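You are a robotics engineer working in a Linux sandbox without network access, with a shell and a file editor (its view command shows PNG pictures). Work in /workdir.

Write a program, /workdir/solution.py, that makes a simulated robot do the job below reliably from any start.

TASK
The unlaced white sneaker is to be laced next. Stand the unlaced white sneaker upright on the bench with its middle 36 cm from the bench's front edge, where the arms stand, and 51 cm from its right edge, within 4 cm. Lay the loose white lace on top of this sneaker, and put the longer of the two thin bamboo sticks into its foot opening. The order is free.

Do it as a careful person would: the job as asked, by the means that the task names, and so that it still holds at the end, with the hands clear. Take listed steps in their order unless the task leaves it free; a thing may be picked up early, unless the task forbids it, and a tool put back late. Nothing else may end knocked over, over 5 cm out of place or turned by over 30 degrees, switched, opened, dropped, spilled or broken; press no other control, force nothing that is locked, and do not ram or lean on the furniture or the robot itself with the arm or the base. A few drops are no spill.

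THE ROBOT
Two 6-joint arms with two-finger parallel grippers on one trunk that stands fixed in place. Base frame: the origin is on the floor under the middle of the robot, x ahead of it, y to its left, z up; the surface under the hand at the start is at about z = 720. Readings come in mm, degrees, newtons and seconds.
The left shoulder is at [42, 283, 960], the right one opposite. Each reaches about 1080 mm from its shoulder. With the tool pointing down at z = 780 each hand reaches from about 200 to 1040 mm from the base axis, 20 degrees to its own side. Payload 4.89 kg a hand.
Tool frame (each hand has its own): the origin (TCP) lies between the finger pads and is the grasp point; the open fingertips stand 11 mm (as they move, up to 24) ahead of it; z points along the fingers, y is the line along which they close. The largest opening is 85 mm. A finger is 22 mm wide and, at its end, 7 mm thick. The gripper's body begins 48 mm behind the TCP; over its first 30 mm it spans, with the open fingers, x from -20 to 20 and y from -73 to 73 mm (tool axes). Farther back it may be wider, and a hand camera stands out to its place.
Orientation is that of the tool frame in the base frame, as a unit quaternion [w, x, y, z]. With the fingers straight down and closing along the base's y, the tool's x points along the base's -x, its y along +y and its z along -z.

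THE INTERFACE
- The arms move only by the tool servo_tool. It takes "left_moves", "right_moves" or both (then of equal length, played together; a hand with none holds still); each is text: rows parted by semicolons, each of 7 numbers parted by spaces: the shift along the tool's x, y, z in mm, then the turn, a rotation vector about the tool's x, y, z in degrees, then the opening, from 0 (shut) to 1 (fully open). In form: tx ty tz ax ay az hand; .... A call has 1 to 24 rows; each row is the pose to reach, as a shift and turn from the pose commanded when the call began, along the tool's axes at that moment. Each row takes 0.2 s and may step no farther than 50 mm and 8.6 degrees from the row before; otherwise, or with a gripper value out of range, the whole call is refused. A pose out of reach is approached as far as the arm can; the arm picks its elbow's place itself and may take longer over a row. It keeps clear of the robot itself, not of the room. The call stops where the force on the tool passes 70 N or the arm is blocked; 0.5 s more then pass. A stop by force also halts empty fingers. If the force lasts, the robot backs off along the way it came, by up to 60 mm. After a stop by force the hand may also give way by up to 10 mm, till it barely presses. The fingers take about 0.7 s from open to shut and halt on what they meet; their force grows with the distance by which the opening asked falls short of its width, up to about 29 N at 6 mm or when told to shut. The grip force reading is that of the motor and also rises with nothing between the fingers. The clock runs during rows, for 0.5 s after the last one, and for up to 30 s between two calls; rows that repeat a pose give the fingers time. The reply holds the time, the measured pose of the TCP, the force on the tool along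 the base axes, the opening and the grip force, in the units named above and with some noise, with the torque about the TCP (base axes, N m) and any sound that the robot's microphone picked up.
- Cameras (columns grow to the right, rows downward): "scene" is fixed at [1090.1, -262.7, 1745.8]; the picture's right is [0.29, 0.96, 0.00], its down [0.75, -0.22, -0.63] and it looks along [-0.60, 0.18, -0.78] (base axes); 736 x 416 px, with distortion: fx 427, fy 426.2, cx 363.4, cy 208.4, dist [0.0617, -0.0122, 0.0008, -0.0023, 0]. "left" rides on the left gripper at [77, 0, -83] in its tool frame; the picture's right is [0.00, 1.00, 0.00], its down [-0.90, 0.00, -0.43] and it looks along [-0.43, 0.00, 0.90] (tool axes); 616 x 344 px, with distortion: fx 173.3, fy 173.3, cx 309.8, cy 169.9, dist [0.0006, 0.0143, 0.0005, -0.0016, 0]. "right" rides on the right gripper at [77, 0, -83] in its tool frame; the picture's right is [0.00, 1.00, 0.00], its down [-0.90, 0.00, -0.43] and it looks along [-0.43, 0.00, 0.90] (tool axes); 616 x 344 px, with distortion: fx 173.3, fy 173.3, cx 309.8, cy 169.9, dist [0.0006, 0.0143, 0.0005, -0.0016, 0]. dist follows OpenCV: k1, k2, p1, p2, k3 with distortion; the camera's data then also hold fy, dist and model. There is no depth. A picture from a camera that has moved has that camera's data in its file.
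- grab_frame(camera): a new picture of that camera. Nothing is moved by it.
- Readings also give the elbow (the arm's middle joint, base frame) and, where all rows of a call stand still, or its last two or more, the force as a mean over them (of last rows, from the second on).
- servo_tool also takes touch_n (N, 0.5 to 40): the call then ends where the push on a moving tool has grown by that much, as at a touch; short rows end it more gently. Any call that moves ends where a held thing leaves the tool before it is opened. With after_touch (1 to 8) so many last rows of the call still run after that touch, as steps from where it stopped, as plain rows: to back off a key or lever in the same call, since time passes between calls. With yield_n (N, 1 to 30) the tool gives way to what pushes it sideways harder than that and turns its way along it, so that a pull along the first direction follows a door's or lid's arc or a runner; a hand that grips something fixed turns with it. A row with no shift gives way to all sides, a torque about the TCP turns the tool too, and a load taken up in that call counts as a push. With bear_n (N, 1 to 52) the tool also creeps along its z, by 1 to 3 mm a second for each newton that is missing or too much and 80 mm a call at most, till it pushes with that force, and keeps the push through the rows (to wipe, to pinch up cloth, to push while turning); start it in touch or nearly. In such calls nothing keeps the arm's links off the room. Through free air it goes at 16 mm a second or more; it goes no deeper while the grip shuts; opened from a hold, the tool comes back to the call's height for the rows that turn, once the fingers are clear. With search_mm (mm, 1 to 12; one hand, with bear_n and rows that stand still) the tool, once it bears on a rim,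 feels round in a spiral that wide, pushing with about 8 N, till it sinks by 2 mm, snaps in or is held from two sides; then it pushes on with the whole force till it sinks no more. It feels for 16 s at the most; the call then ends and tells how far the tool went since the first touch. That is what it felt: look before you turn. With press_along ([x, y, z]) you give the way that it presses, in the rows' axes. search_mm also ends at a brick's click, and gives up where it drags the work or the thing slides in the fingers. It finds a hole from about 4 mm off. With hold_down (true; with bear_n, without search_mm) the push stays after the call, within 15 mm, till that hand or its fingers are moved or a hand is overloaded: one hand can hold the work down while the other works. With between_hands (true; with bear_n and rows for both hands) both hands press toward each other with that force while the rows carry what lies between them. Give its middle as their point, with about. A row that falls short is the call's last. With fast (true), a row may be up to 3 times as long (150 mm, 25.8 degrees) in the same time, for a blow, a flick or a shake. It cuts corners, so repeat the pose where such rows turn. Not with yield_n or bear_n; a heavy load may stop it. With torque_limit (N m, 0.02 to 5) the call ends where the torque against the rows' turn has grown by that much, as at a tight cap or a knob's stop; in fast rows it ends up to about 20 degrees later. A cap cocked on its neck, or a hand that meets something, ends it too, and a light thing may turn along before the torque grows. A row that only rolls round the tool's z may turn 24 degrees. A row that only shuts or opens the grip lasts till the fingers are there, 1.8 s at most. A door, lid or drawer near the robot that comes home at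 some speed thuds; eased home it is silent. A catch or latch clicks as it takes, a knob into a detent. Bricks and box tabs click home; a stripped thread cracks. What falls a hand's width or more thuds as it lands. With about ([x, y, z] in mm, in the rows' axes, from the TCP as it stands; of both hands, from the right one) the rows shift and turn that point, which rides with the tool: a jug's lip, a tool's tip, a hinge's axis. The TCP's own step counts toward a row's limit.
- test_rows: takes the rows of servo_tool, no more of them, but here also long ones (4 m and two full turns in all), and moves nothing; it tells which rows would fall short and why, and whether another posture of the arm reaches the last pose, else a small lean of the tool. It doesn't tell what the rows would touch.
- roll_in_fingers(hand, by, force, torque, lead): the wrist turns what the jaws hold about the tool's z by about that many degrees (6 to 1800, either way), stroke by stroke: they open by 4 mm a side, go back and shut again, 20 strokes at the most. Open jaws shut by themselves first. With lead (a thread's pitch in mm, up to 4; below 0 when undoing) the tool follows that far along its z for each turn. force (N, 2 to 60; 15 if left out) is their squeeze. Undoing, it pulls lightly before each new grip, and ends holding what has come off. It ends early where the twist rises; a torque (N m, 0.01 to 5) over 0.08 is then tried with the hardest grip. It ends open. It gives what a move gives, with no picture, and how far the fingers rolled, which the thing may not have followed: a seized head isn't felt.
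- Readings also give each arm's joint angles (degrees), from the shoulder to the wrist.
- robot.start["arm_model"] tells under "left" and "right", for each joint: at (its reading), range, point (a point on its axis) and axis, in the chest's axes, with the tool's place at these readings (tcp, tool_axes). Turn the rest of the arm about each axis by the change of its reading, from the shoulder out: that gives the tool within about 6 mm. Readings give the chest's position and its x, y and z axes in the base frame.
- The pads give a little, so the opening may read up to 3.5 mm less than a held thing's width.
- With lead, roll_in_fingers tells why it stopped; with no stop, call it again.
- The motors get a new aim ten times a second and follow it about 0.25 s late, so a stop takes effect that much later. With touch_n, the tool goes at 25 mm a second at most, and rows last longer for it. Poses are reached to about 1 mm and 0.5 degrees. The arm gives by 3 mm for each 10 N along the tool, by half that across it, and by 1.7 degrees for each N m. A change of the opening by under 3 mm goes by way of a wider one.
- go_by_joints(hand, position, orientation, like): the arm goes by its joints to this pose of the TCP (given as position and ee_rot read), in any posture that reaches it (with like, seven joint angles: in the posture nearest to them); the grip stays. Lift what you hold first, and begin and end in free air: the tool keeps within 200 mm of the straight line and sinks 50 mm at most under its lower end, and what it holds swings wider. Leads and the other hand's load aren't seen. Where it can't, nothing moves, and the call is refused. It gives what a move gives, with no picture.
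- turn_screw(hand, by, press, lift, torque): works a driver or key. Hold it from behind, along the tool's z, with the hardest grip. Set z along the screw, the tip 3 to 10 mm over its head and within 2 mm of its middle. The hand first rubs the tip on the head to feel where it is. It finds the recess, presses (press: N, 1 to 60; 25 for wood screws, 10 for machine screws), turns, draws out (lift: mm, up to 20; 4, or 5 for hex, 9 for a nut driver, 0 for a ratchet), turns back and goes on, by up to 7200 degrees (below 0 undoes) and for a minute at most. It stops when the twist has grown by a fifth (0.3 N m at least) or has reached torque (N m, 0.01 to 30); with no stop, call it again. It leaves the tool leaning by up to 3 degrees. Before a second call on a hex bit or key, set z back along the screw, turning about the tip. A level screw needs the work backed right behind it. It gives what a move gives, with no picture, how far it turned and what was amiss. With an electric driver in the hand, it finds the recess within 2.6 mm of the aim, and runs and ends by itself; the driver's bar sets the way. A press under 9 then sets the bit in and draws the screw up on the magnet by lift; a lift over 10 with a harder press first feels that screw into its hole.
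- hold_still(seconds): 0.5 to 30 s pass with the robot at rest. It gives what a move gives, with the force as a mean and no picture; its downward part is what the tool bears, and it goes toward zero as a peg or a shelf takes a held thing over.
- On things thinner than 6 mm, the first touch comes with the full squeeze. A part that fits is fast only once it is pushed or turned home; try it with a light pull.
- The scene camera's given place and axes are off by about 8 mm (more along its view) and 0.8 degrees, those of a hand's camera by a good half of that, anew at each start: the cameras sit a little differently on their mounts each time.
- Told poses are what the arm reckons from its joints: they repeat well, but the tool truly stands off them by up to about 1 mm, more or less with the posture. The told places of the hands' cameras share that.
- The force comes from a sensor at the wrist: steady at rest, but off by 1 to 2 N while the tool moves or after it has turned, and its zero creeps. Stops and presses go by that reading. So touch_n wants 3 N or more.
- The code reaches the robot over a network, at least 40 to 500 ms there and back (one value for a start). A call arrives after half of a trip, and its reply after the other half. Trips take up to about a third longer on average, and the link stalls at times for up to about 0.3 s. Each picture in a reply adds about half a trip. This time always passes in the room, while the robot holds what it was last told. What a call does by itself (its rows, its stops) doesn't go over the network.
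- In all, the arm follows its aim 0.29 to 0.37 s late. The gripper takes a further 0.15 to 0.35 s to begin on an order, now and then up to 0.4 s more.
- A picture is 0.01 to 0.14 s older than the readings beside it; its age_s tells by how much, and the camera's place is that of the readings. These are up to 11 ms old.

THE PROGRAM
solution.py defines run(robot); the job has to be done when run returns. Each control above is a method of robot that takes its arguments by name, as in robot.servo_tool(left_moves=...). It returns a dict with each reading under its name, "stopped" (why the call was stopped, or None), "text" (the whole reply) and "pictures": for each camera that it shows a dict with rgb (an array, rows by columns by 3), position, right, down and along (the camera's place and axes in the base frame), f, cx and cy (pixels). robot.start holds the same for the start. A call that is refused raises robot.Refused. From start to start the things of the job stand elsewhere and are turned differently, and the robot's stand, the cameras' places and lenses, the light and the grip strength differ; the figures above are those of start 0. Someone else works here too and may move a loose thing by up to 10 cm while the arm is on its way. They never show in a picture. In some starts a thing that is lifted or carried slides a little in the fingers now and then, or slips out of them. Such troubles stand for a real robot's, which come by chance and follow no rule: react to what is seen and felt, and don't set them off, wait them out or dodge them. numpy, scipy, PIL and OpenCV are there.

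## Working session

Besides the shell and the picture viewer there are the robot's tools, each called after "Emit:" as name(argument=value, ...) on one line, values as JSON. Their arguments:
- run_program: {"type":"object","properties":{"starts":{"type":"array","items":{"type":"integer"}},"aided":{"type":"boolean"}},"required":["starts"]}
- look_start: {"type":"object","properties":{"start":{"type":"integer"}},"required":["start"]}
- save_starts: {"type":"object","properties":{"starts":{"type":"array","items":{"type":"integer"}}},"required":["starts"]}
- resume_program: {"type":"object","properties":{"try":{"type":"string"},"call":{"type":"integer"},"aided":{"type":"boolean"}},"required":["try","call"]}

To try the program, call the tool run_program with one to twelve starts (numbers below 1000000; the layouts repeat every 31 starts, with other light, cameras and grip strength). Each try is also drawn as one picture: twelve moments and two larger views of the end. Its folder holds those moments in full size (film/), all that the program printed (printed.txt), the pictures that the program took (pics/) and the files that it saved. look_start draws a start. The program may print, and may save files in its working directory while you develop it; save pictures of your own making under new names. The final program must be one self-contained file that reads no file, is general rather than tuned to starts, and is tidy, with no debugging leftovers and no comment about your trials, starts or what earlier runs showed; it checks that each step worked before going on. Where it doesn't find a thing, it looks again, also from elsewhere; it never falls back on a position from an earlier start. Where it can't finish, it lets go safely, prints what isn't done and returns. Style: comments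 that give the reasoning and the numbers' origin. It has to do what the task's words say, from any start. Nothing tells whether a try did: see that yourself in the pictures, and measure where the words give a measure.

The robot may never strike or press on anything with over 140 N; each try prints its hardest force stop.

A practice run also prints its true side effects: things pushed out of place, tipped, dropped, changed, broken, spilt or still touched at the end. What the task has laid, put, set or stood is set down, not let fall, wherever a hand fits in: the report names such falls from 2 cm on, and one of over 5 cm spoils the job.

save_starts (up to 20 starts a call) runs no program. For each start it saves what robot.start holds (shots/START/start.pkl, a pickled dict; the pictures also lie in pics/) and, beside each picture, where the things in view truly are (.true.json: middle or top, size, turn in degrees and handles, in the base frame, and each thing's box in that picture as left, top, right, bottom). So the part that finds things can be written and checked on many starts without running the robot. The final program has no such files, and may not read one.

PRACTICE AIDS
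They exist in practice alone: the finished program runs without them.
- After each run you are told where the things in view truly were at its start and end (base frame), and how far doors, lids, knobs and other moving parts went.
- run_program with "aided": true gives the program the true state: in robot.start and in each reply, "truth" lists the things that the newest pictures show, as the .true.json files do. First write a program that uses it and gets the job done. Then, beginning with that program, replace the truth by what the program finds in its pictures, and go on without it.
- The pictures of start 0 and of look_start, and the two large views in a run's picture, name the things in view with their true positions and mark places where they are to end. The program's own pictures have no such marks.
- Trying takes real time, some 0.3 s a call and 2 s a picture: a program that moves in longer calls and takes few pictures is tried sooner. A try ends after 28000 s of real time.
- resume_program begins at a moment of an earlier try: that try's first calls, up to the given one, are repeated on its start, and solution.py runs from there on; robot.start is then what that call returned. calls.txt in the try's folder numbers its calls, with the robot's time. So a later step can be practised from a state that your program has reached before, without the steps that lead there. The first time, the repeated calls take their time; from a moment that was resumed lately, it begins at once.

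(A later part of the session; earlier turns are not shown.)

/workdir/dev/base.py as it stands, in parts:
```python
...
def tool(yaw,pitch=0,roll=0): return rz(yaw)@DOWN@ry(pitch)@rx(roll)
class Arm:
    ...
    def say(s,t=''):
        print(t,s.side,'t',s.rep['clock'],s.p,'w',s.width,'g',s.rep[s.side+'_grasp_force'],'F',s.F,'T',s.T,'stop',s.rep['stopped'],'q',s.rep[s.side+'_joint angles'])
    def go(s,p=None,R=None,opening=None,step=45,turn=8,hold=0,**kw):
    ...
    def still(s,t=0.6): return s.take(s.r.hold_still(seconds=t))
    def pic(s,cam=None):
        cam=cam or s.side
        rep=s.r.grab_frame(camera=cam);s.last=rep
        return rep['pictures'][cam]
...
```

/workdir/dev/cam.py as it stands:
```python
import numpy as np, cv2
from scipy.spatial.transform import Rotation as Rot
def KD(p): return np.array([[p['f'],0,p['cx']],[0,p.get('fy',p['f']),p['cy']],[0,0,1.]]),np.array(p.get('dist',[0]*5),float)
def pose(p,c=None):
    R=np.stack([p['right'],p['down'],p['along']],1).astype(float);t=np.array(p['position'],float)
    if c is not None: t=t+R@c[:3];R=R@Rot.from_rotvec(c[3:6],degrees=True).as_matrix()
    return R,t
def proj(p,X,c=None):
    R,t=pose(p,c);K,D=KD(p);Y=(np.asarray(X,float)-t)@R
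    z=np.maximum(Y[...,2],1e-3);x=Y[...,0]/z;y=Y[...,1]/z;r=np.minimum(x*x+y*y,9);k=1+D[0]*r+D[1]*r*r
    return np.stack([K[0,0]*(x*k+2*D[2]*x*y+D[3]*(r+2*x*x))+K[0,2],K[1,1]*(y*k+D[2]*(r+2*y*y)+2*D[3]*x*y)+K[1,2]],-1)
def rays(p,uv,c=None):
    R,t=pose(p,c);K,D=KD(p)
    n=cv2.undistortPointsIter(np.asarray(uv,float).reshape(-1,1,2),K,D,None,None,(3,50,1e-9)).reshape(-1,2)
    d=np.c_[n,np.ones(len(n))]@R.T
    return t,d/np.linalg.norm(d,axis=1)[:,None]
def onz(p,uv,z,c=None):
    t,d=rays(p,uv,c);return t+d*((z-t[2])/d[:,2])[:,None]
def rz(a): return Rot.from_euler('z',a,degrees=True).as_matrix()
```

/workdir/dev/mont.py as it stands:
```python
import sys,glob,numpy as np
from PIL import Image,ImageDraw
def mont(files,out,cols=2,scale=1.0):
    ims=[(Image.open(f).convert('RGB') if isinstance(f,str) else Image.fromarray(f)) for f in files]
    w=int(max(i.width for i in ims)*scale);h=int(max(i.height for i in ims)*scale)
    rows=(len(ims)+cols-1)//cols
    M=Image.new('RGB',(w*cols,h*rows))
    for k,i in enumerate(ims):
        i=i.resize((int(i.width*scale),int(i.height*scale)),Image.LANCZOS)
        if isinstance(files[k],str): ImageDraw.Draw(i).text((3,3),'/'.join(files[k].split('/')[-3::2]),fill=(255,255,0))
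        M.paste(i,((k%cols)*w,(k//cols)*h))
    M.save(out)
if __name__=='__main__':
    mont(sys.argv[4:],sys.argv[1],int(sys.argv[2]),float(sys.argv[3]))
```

Emit:
run_program(starts=[4], aided=true)

```text
start 4: the program ran to its end; ended at 122 s after 69 calls; force stops 0; side effects: lacing stick was dropped, not set down; bamboo lacing stick was let fall 6 cm into its place; picture: runs/006_start4/film.png
truly, at the start (base frame, mm): unlaced white sneaker middle [458.0, 27.0, 773.0], turned 93.0 degrees; workbench top [585.0, -20.0, 720.0], turned -90.0 degrees; white lace middle [401.0, -257.0, 727.0]; bamboo lacing stick middle [620.0, 125.0, 722.0], turned 65.0 degrees; white sneaker middle [741.0, 245.0, 773.0], turned -54.0 degrees; striped lace middle [729.0, 297.0, 750.0]; shoe cleaner spray trigger middle [559.0, -531.0, 900.0], turned to -0.0 degrees (shut 0.0, open 20.0)
truly, at the end (base frame, mm): unlaced white sneaker middle [503.0, -88.0, 773.0], turned 91.0 degrees; workbench top [585.0, -20.0, 720.0], turned -90.0 degrees; white lace middle [567.0, -117.0, 747.0]; bamboo lacing stick middle [620.0, 122.0, 722.0], turned 65.0 degrees; shoe cleaner spray trigger middle [559.0, -531.0, 900.0], turned to -0.0 degrees (shut 0.0, open 20.0); white sneaker middle [741.0, 245.0, 773.0], turned -54.0 degrees; striped lace middle [729.0, 297.0, 750.0]; shoe cleaner spray middle [570.0, -560.0, 832.0], turned -70.0 degrees; black canvas shoe middle [807.0, -32.0, 764.0], turned 169.0 degrees; cream polishing rag middle [772.0, -133.0, 726.0], its own corners [[693.0, -107.0, 723.0], [695.0, -108.0, 729.0], [844.0, -97.0, 729.0], [842.0, -94.0, 723.0]], 55% lying open; black canvas shoe middle [868.0, 60.0, 764.0], turned -6.0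 degrees; sponge middle [600.0, -450.0, 736.0]
truly, parts that move: shoe cleaner spray trigger turns from 0 (shut) to 20 (open) degrees: -0 at the start, -0 to -0 on the way, -0 at the end
35 -0.05  0.11] stop None q [34.2, 44.5, 0.0, 74.9, 153.4, 50.7, 136.5]
{'name': 'bamboo lacing stick', 'centre': [620.0, 122.0, 722.0], 'size': [170.0, 4.0, 4.0], 'yaw': 65.0, 'tilt': 0, 'foot_top_z': [720.0, 724.0]}
 left t 52.2 [ 583.1 -277.7  921.4] w 0.0 g 27.3 F [ 0.2 -0.4 -0.3] T [0.   0.02 0.  ] stop None q [33.8, 47.8, 0.0, 77.2, 158.7, 50.5, 136.1]
 left t 56.0 [ 582.4 -239.3  875. ] w 0.0 g 26.9 F [0.2 0.1 0.2] T [ 0.04  0.03 -0.04] stop None q [31.2, 48.4, 0.0, 84.0, 164.4, 49.1, 133.3]
{'name': 'bamboo lacing stick', 'centre': [620.0, 122.0, 722.0], 'size': [170.0, 4.0, 4.0], 'yaw': 65.0, 'tilt': 0, 'foot_top_z': [720.0, 724.0]}
 left t 59.6 [ 583.5 -226.1  857.4] w 0.0 g 26.7 F [-0.6 -0.3  0.1] T [ 0.02 -0.06  0.08] stop None q [30.3, 49.1, 0.0, 85.9, 166.2, 48.6, 132.2]
{'name': 'bamboo lacing stick', 'centre': [620.0, 122.0, 722.0], 'size': [170.0, 4.0, 4.0], 'yaw': 65.0, 'tilt': 0, 'foot_top_z': [720.0, 724.0]}
{'name': 'bamboo lacing stick', 'centre': [620.0, 122.0, 722.0], 'size': [170.0, 4.0, 4.0], 'yaw': 65.0, 'tilt': 0, 'foot_top_z': [720.0, 724.0]}
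{'name': 'bamboo lacing stick', 'centre': [620.0, 122.0, 722.0], 'size': [170.0, 4.0, 4.0], 'yaw': 65.0, 'tilt': 0, 'foot_top_z': [720.0, 724.0]}
 right t 80.1 [ 409.8 -257.2  743.4] w 51.6 g 0.7 F [-0.8 -0.9  3.6] T [-0.08 -0.06  0.05] stop None q [4.7, 19.9, 0.0, 142.7, 162.7, 90.0, 24.5]
 right t 82.8 [ 409.1 -257.4  746.9] w 8.1 g 34.7 F [-2.3 -2.8  9. ] T [-0.05 -0.03  0.05] stop None q [4.6, 19.1, 0.0, 142.8, 161.9, 90.0, 24.5]
 right t 87.6 [ 408.2 -256.7  913.9] w 7.6 g 33.3 F [-1.6 -0.6 -0.5] T [ 0.06 -0.21  0.02] stop None q [4.7, -8.3, 0.0, 133.3, 125.1, 89.9, 24.6]
 right t 91.0 [583.2 -94.4 920.1] w 7.3 g 31.2 F [-4.7 -1.9 -2.4] T [ 0.18 -0.69  0.25] stop None q [19.3, 22.0, 0.0, 97.3, 119.5, 89.9, 109.3]
 right t 98.8 [583.2 -93.5 810.3] w 7.3 g 31.6 F [-0.6 -0.1 -0.1] T [ 0.01 -0.09  0.09] stop None q [19.4, 31.0, 0.0, 102.9, 134.1, 90.0, 109.5]
{'name': 'white lace', 'centre': [579.0, -97.0, 789.0], 'corners': [[610.0, -32.0, 790.0], [609.0, -30.0, 789.0], [504.0, -111.0, 752.0], [556.0, -143.0, 807.0]], 'top_z': 808.0}
{'name': 'white lace', 'centre': [567.0, -117.0, 747.0], 'corners': [[593.0, -153.0, 732.0], [614.0, -59.0, 723.0], [489.0, -90.0, 758.0], [551.0, -155.0, 774.0]], 'top_z': 808.0}
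{'name': 'white lace', 'centre': [567.0, -117.0, 747.0], 'corners': [[593.0, -153.0, 732.0], [614.0, -59.0, 723.0], [489.0, -90.0, 758.0], [551.0, -155.0, 774.0]], 'top_z': 808.0}
```

```bash
cd /workdir; sed -e 's/stop stopped in row/STOP/; s/hand): the force.*got//; s/ q \[.*//; s/.name.: .bamboo lacing stick., //' runs/006_start4/printed.txt | cut -c1-190 | head -16;  R=runs/006_start4; python3 dev/mont.py /tmp/a.png 3 0.85 $(ls $R/pics/*.png | tail -n 21 | sed -n '1,2p;5,9p;12,20p' | head -15)
```

```text
{'name': 'unlaced white sneaker', 'centre': [583.0, -119.0, 773.0], 'size': [275.0, 107.0, 107.0], 'yaw': 90.0, 'tilt': 0, 'foot_top_z': [720.0, 827.0]}
{'name': 'short bamboo stick', 'centre': [957.0, 230.0, 722.0], 'size': [115.0, 4.0, 4.0], 'yaw': 84.0, 'tilt': 0, 'foot_top_z': [720.0, 724.0]}
{'name': 'short bamboo stick', 'centre': [957.0, 230.0, 722.0], 'size': [115.0, 4.0, 4.0], 'yaw': 84.0, 'tilt': 0, 'foot_top_z': [720.0, 724.0]}
touch left t 37.0 [596.4  75.7 744.1] w 21.3 g 0.0 F [ 0.  -0.3  1. ] T [0.05 0.01 0.03] STOP 10 (left 
shut left t 39.2 [596.4  75.7 744.3] w 3.5 g 31.7 F [0.1 0.2 0.7] T [-0.02 -0.02 -0.01] stop None
lift left t 42.2 [596.8  75.  893.5] w 0.0 g 27.1 F [0.6 0.2 0.1] T [-0.01  0.06  0.01] STOP 12 (left hand): the held thing left the tool; the commanded pose is now the measured one
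{'centre': [620.0, 122.0, 722.0], 'size': [170.0, 4.0, 4.0], 'yaw': 65.0, 'tilt': 0, 'foot_top_z': [720.0, 724.0]}
 left t 49.0 [ 582.9 -282.3  970.9] w 0.0 g 26.8 F [-0.9  0.5 -2. ] T [-0.35 -0.05  0.11] stop None
{'centre': [620.0, 122.0, 722.0], 'size': [170.0, 4.0, 4.0], 'yaw': 65.0, 'tilt': 0, 'foot_top_z': [720.0, 724.0]}
 left t 52.2 [ 583.1 -277.7  921.4] w 0.0 g 27.3 F [ 0.2 -0.4 -0.3] T [0.   0.02 0.  ] stop None
 left t 56.0 [ 582.4 -239.3  875. ] w 0.0 g 26.9 F [0.2 0.1 0.2] T [ 0.04  0.03 -0.04] stop None
{'centre': [620.0, 122.0, 722.0], 'size': [170.0, 4.0, 4.0], 'yaw': 65.0, 'tilt': 0, 'foot_top_z': [720.0, 724.0]}
 left t 59.6 [ 583.5 -226.1  857.4] w 0.0 g 26.7 F [-0.6 -0.3  0.1] T [ 0.02 -0.06  0.08] stop None
{'centre': [620.0, 122.0, 722.0], 'size': [170.0, 4.0, 4.0], 'yaw': 65.0, 'tilt': 0, 'foot_top_z': [720.0, 724.0]}
{'centre': [620.0, 122.0, 722.0], 'size': [170.0, 4.0, 4.0], 'yaw': 65.0, 'tilt': 0, 'foot_top_z': [720.0, 724.0]}
{'centre': [620.0, 122.0, 722.0], 'size': [170.0, 4.0, 4.0], 'yaw': 65.0, 'tilt': 0, 'foot_top_z': [720.0, 724.0]}
```

View /tmp/a.png

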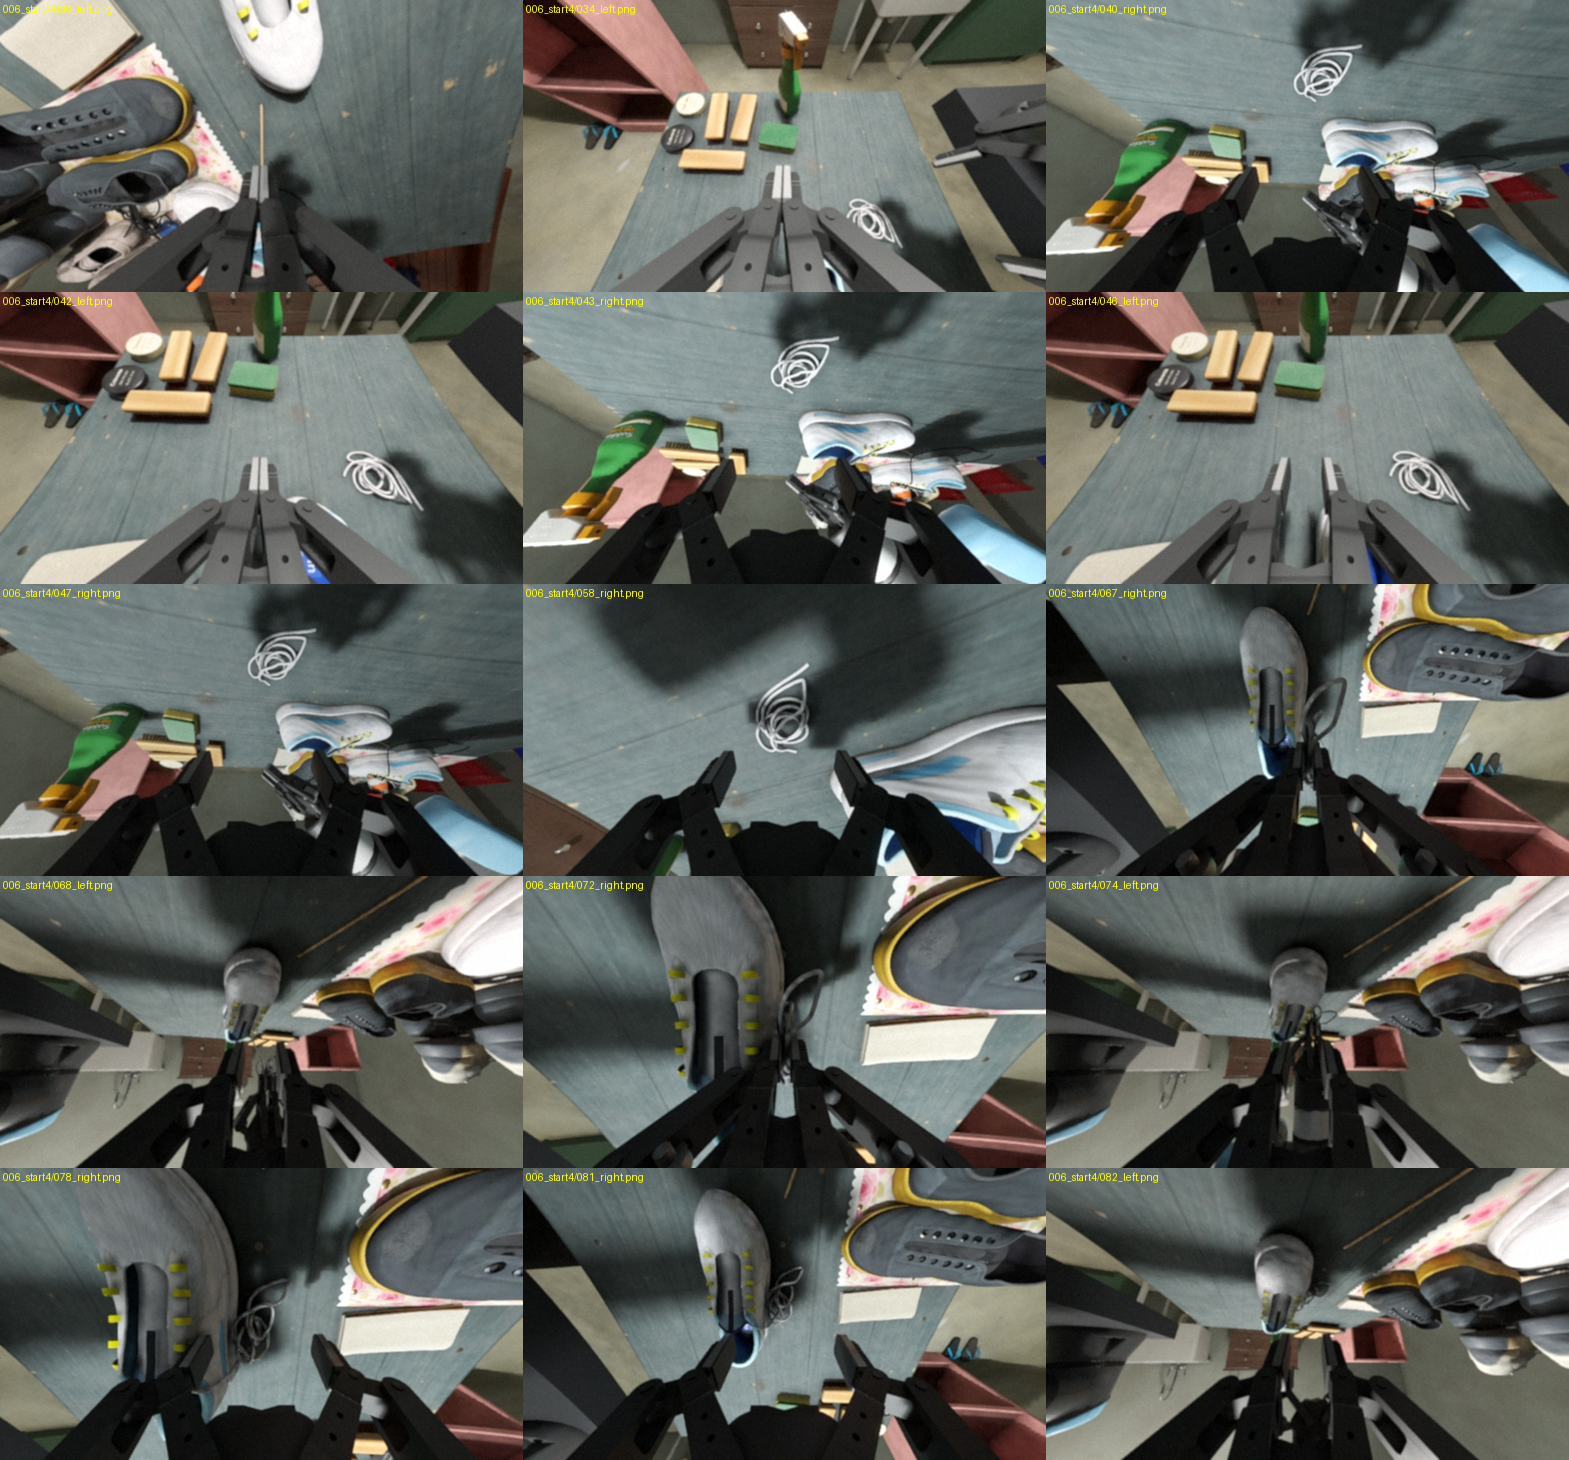

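```bash
cd /workdir; R=runs/006_start4; ls $R/film; ls $R/pics/*.png | xargs -n1 basename | tr '\n' ' '; python3 dev/mont.py /tmp/a.png 3 0.8 $R/film/0[5-9]* $R/film/1* $R/pics/05[3-7]*.png
```

```text
00_0s.png
01_11s.png
02_24s.png
03_32s.png
04_42s.png
05_56s.png
06_69s.png
07_80s.png
08_94s.png
09_99s.png
10_122s.png
11_122s.png
000_left.png 000_right.png 000_scene.png 004_left.png 006_left.png 018_left.png 021_left.png 023_left.png 030_left.png 034_left.png 035_right.png 039_left.png 040_right.png 042_left.png 043_right.png 046_left.png 047_right.png 053_left.png 056_right.png 058_right.png 067_right.png 068_left.png 072_right.png 074_left.png 078_right.png 081_right.png 082_left.png 086_left.png 087_scene.png 
```

View /tmp/a.png

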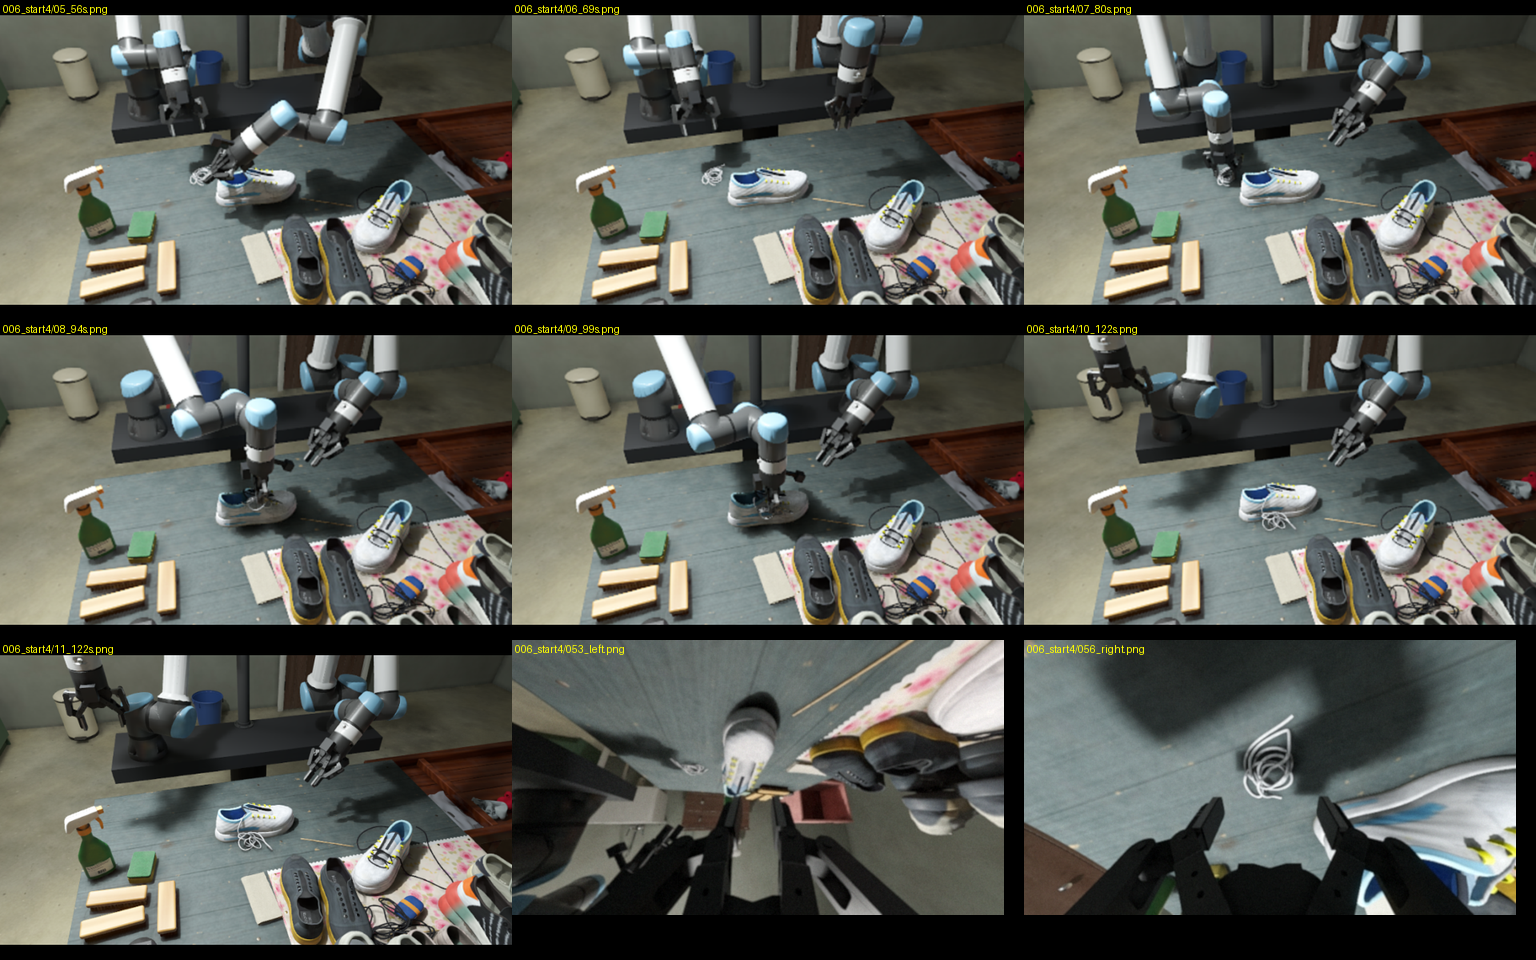

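```bash
cd /workdir; cat >> dev/cam.py <<'E'
import json
from PIL import Image
def load(f):
    f=f[:-4] if f.endswith('.png') else f
    p=json.load(open(f+'.json'));p['rgb']=np.array(Image.open(f+'.png').convert('RGB'));return p
E
cat > /tmp/o.py <<'E'
import sys;sys.path.insert(0,'dev')
from cam import *;from mont import mont;import pickle
c,E=pickle.load(open('dev/c4.pkl','rb'))
E=np.vstack([E,[[137,8,40],[-137,0,10],[-116,0,98]]])
V=[]
for n in ['018_left','021_left','023_left','030_left','035_right','040_right']:
    p=load('runs/006_start4/pics/'+n);im=p['rgb'].copy()
    for S,y,col in (((583,-119,720),90,(255,0,0)),((503,-88,720),91,(0,255,0))):
        for u in proj(p,E@rz(y).T+S): cv2.circle(im,tuple(int(v) for v in u),2,col,-1)
    V.append(im)
mont(V,'/tmp/a.png',3,.85)
E
python3 /tmp/o.py; cat runs/006_start4/calls.txt | sed -n 10,26p
```

```text
10 18.8 s servo_tool
11 22.5 s servo_tool
12 24.4 s servo_tool
13 26.6 s servo_tool
14 26.8 s grab_frame
15 31.6 s servo_tool
16 31.8 s grab_frame
17 33.2 s servo_tool
18 33.4 s grab_frame
19 34.4 s servo_tool
20 37.0 s servo_tool
21 39.2 s servo_tool
22 42.2 s servo_tool
23 42.4 s grab_frame
24 44.8 s servo_tool
25 49.0 s servo_tool
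26 49.1 s grab_frameTraceback (most recent call last):
  File "/tmp/o.py", line 9, in <module>
    for u in proj(p,E@rz(y).T+S): cv2.circle(im,tuple(int(v) for v in u),2,col,-1)
                                  ~~~~~~~~~~^^^^^^^^^^^^^^^^^^^^^^^^^^^^^^^^^^^^^^
cv2.error: OpenCV(4.12.0) :-1: error: (-5:Bad argument) in function 'circle'
> Overload resolution failed:
>  - Can't parse 'center'. Sequence item with index 0 has a wrong type
>  - Can't parse 'center'. Sequence item with index 0 has a wrong type
```

View /tmp/a.png

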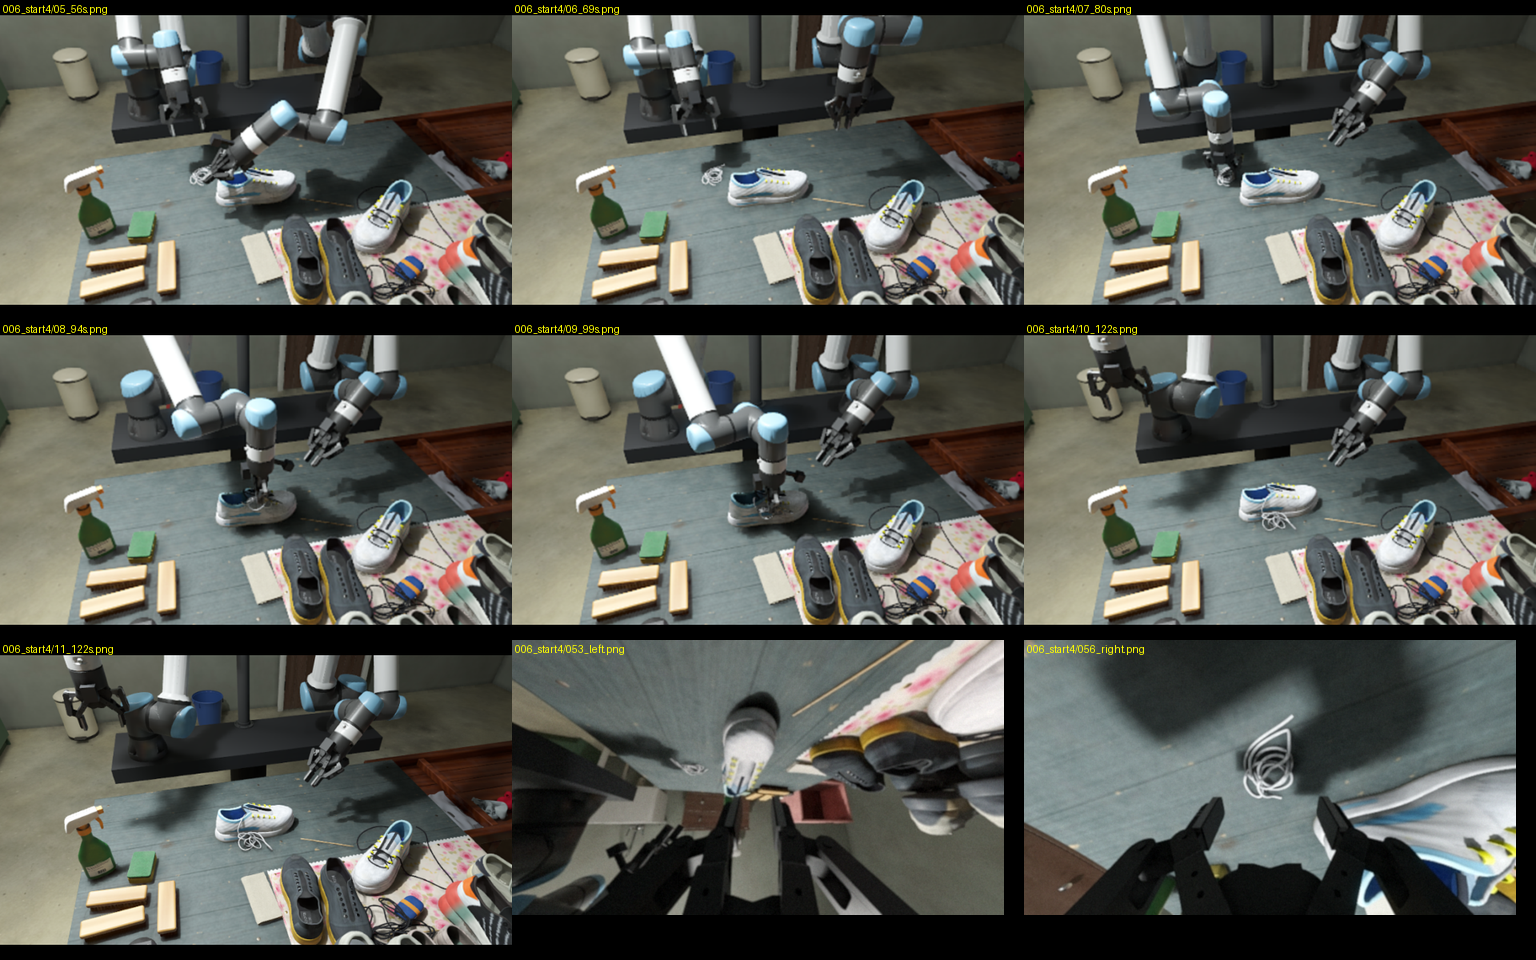

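```bash
cd /workdir; sed -i 's/tuple(int(v) for v in u)/tuple(int(np.clip(v,-999,999)) for v in u)/' /tmp/o.py; python3 /tmp/o.py
```

```text
(no output)
```

View /tmp/a.png

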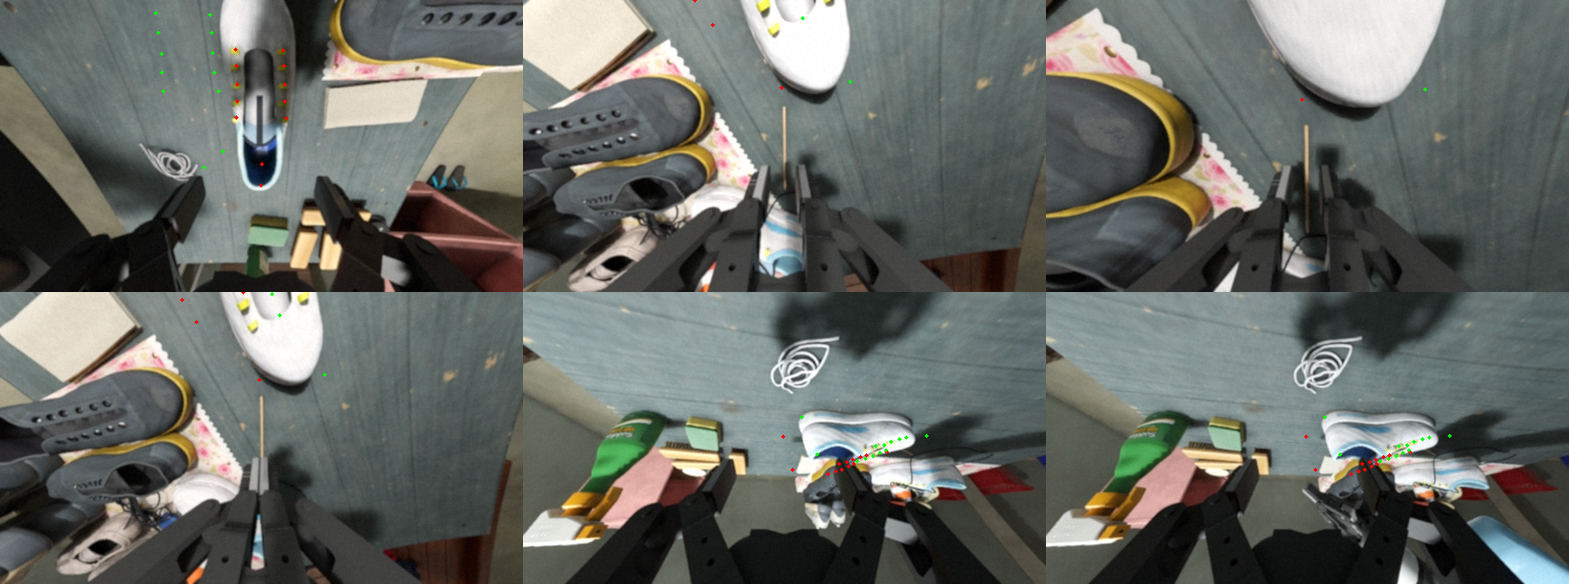

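```bash
cd /workdir; sed -i "s/\['018_left.*\]:/['053_left','058_right','067_right','081_right','086_left','087_scene']:/" /tmp/o.py; python3 /tmp/o.py; cat runs/006_start4/pics/021_left.json;  cat runs/006_start4/pics/018_left.json; python3 dev/mont.py /tmp/b.png 2 1 runs/006_start4/film/0[2-5]*
```

```text
{"position": [563.2, 5.8, 962.2], "right": [-0.9069, 0.4214, 0.0005], "down": [0.3806, 0.8186, 0.4302], "along": [0.1809, 0.3903, -0.9027], "f": 173.3, "cx": 309.8, "cy": 169.9, "fy": 173.3, "dist": [0.0006, 0.0143, 0.0005, -0.0016, 0], "model": "radial", "age_s": 0.032}{"position": [585.1, -88.1, 988.0], "right": [1.0, -0.0002, 0.0022], "down": [-0.0011, -0.9045, 0.4264], "along": [0.0019, -0.4264, -0.9045], "f": 173.3, "cx": 309.8, "cy": 169.9, "fy": 173.3, "dist": [0.0006, 0.0143, 0.0005, -0.0016, 0], "model": "radial", "age_s": 0.036}
```

View /tmp/a.png

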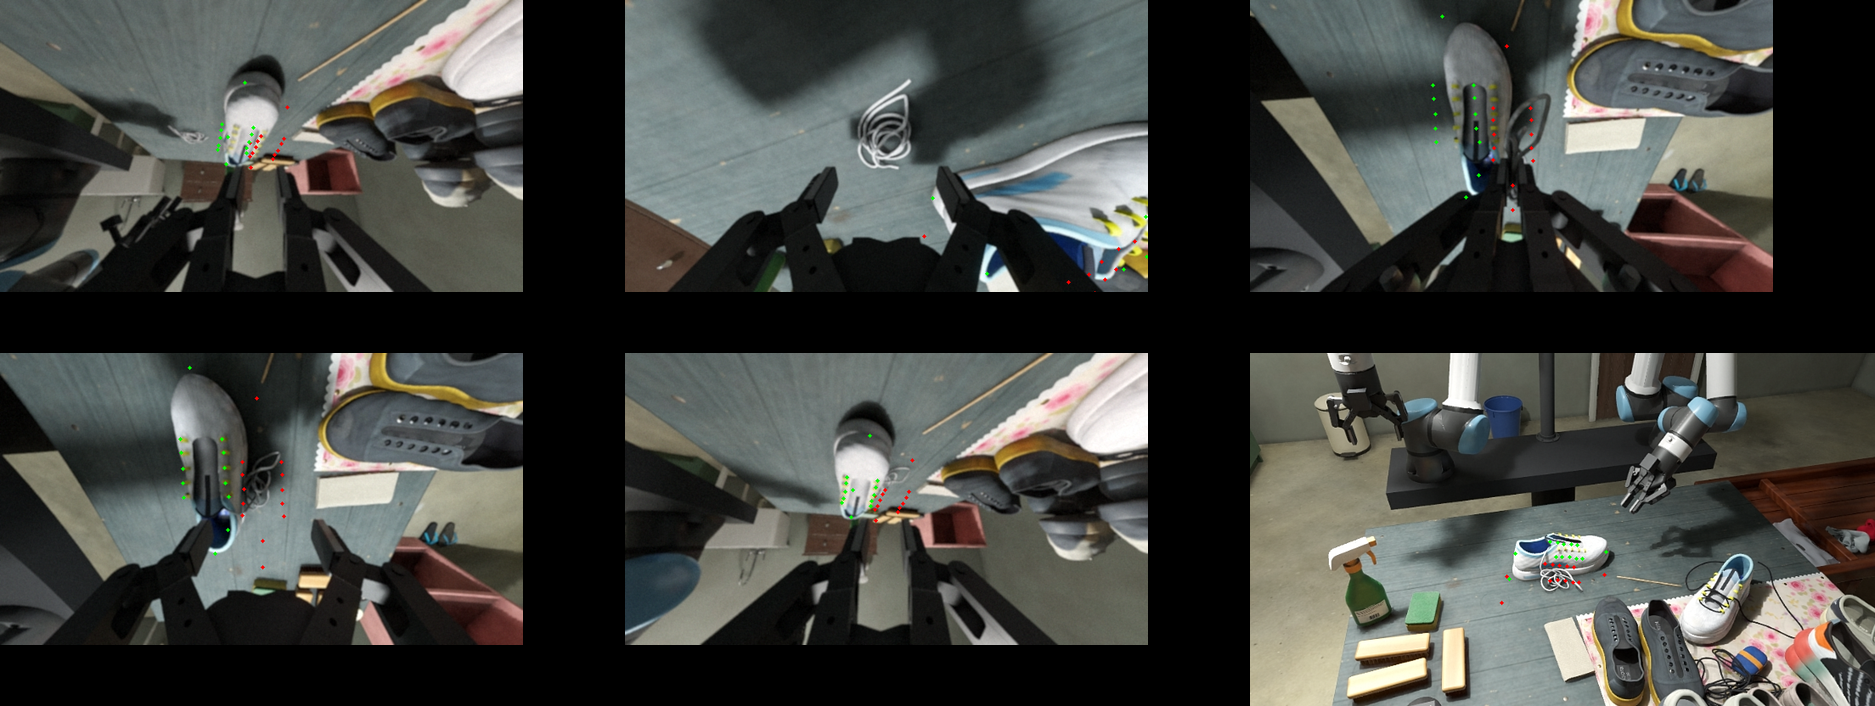

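View /tmp/b.png

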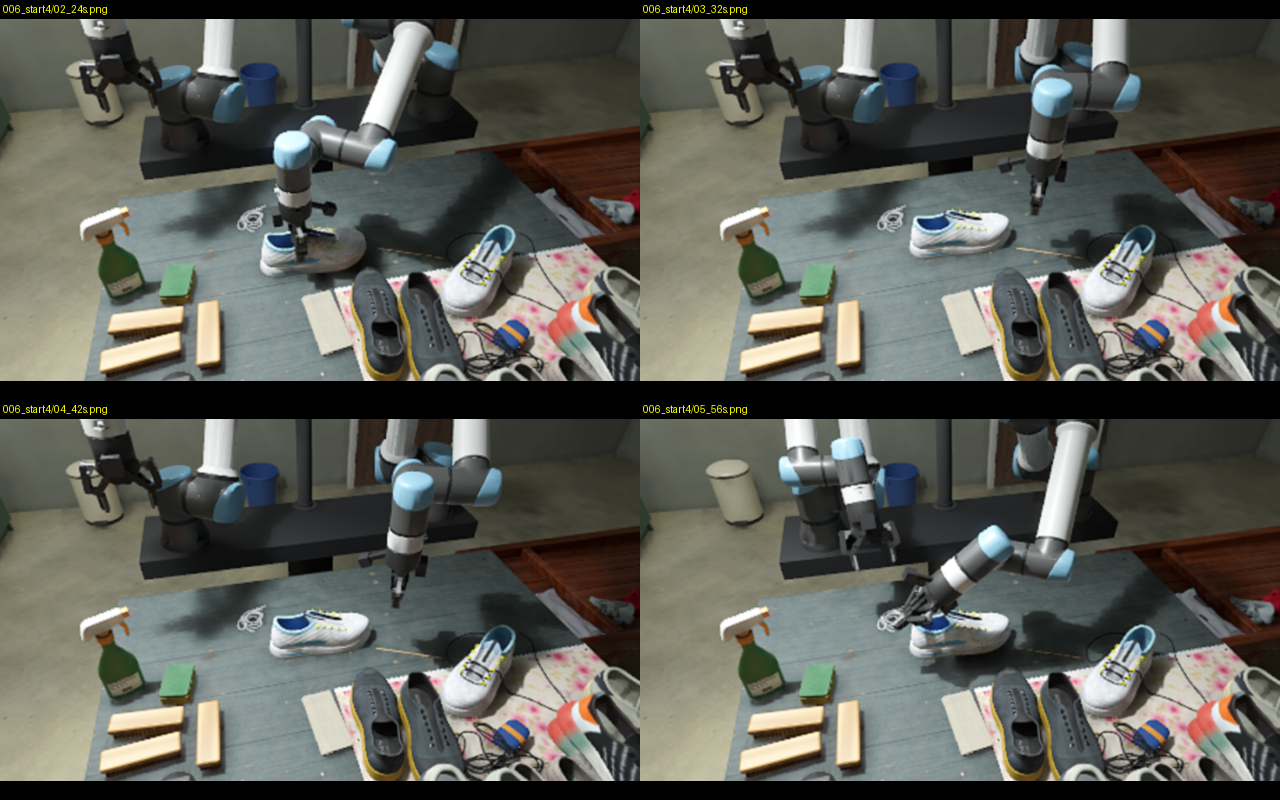

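```bash
cd /workdir; cat dev/base.py > solution.py; cat >> solution.py <<'E'
def run(robot):
    L=Arm(robot,'left');R=Arm(robot,'right')
    K={}
    def note(rep):
        for t in rep['truth']:K[t['name']]=t
    def look(a,cam=None):
        a.pic(cam);note(a.last)
    note(robot.start)
    G=np.array(K['workbench']['top'])+[0,-100,0]
    Z=np.array([0,0,1.])
    def W(*a):
        t=K['unlaced white sneaker'];return np.array([*t['centre'][:2],720])+rz(t['yaw'])@np.array(a)
    yaw=lambda:K['unlaced white sneaker']['yaw']
    R.go([330,-620,1050],tool(0),hold=2);look(R)
    R.go([380,-480,1100],tool(0),hold=2);look(R)
    L.go([360,120,1080],tool(0),hold=2);look(L)
    g=np.array([-45,-1,64])
    def sneaker():
      for att in range(4):
        if np.linalg.norm(W(0,0,0)-G)<15:return
        for k in range(2):
            L.go(W(*g)+(130,70)[k]*Z,tool(yaw()-180),opening=1,hold=2);look(L)
        L.go(W(*g)+40*Z);
        L.go(W(*g),step=5,touch_n=6)
        L.go(opening=0,hold=3);L.say('shoe')
        L.go(L.p+35*Z,step=8,hold=4);L.say('shoe up')
        if L.width>50:
            L.go(G+rz(90)@g+35*Z,tool(-90),step=20,hold=3);L.say('shoe there')
        if L.width>50:
            L.go(G+rz(90)@g-10*Z,step=3,touch_n=6);L.say('shoe down')
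        L.go(opening=1,hold=2)
        L.go(L.p+120*Z,step=20);look(L)
    sneaker()
    for att in range(4):
        for z in (880,790):
            st=K['bamboo lacing stick']
            C=np.array(st['centre']);d=rz(st['yaw'])@[1,0,0]
            p=C-d*55
            L.go([*p[:2],z],tool(st['yaw']),opening=.25);look(L)
        L.go([*p[:2],755]);L.go([*p[:2],720],step=1.5,touch_n=4)
        L.go(opening=0,hold=4);L.say('shut')
        L.go(L.p+Z*150,step=15,hold=2);L.say('lift');look(L);print(K['bamboo lacing stick'])
        if L.width<2:continue
        R.go(W(-330,130,230),tool(50,-25))
        th=50;Rt=tool(yaw(),th);u=-Rt[:,0]
        tip=np.array([-140,0,22])
        L.go(W(-90,0,130)-Rt@tip,Rt,step=25,hold=2);L.say('over');look(R);print(K['bamboo lacing stick'])
        if L.width<2:continue
        L.go(W(-85,0,80)-Rt@tip,step=5,touch_n=3);L.say()
        L.go(W(-48,0,34)-Rt@tip,step=4,touch_n=3);L.say();look(R);print(K['bamboo lacing stick'])
        L.go(W(-34,0,15)-Rt@tip,step=2,touch_n=3);L.say();look(L);look(R);print(K['bamboo lacing stick'])
        L.go(opening=.3,hold=2);look(R);print(K['bamboo lacing stick'])
        L.go(L.p-Rt[:,2]*50,step=10);L.go(L.p+Z*60)
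        break
    L.go([500,150,950],tool(0),opening=1);L.go(W(200,130,180),tool(-45,-45));look(L);print(K['bamboo lacing stick']);print(K['unlaced white sneaker'])
    for att in range(3):
        for k in range(2):
            La=np.array(K['white lace']['centre'])
            R.go([La[0]+8,La[1],(880,800)[k]],tool(-20),opening=1,hold=2);look(R)
        R.go([La[0]+8,La[1],745]);
        R.go([La[0]+8,La[1],738],opening=.85,hold=2);
        R.go([La[0]+8,La[1],742],opening=.6,hold=2);R.say()
        R.go([La[0]+8,La[1],745],opening=0,hold=5);R.say()
        R.go(R.p+Z*170,step=10,hold=2);R.say('lace up')
        if R.width<2:continue
        R.go(W(25,0,200),tool(-90),step=25,hold=2);R.say();look(R);look(L)
        R.go(W(25,0,130),step=10)
        R.go(W(25,0,90),step=2,touch_n=3);R.say();look(R);look(L);print(K['white lace'])
        R.go(R.p+Z*3,opening=.3,hold=2);R.go(opening=.6,hold=1);R.go(opening=1,hold=1);look(R)
        R.go(R.p+Z*100,step=10,hold=2);look(R);look(L);print(K['white lace'])
        break
    R.go([400,-480,1100],tool(0));R.still(10);look(L);look(L,'scene');print(K['white lace'])
E
cat > dev/pr.sh <<'E'
sed -e 's/stop stopped in row/STOP/; s/hand): the force.*got//; s/ q \[.*//; s/.name.: .bamboo lacing stick., //; s/.size.: [^]]*], //; s/; the commanded.*//' $1/printed.txt | cut -c1-${2:-190}
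E
```

```text
(no output)
```

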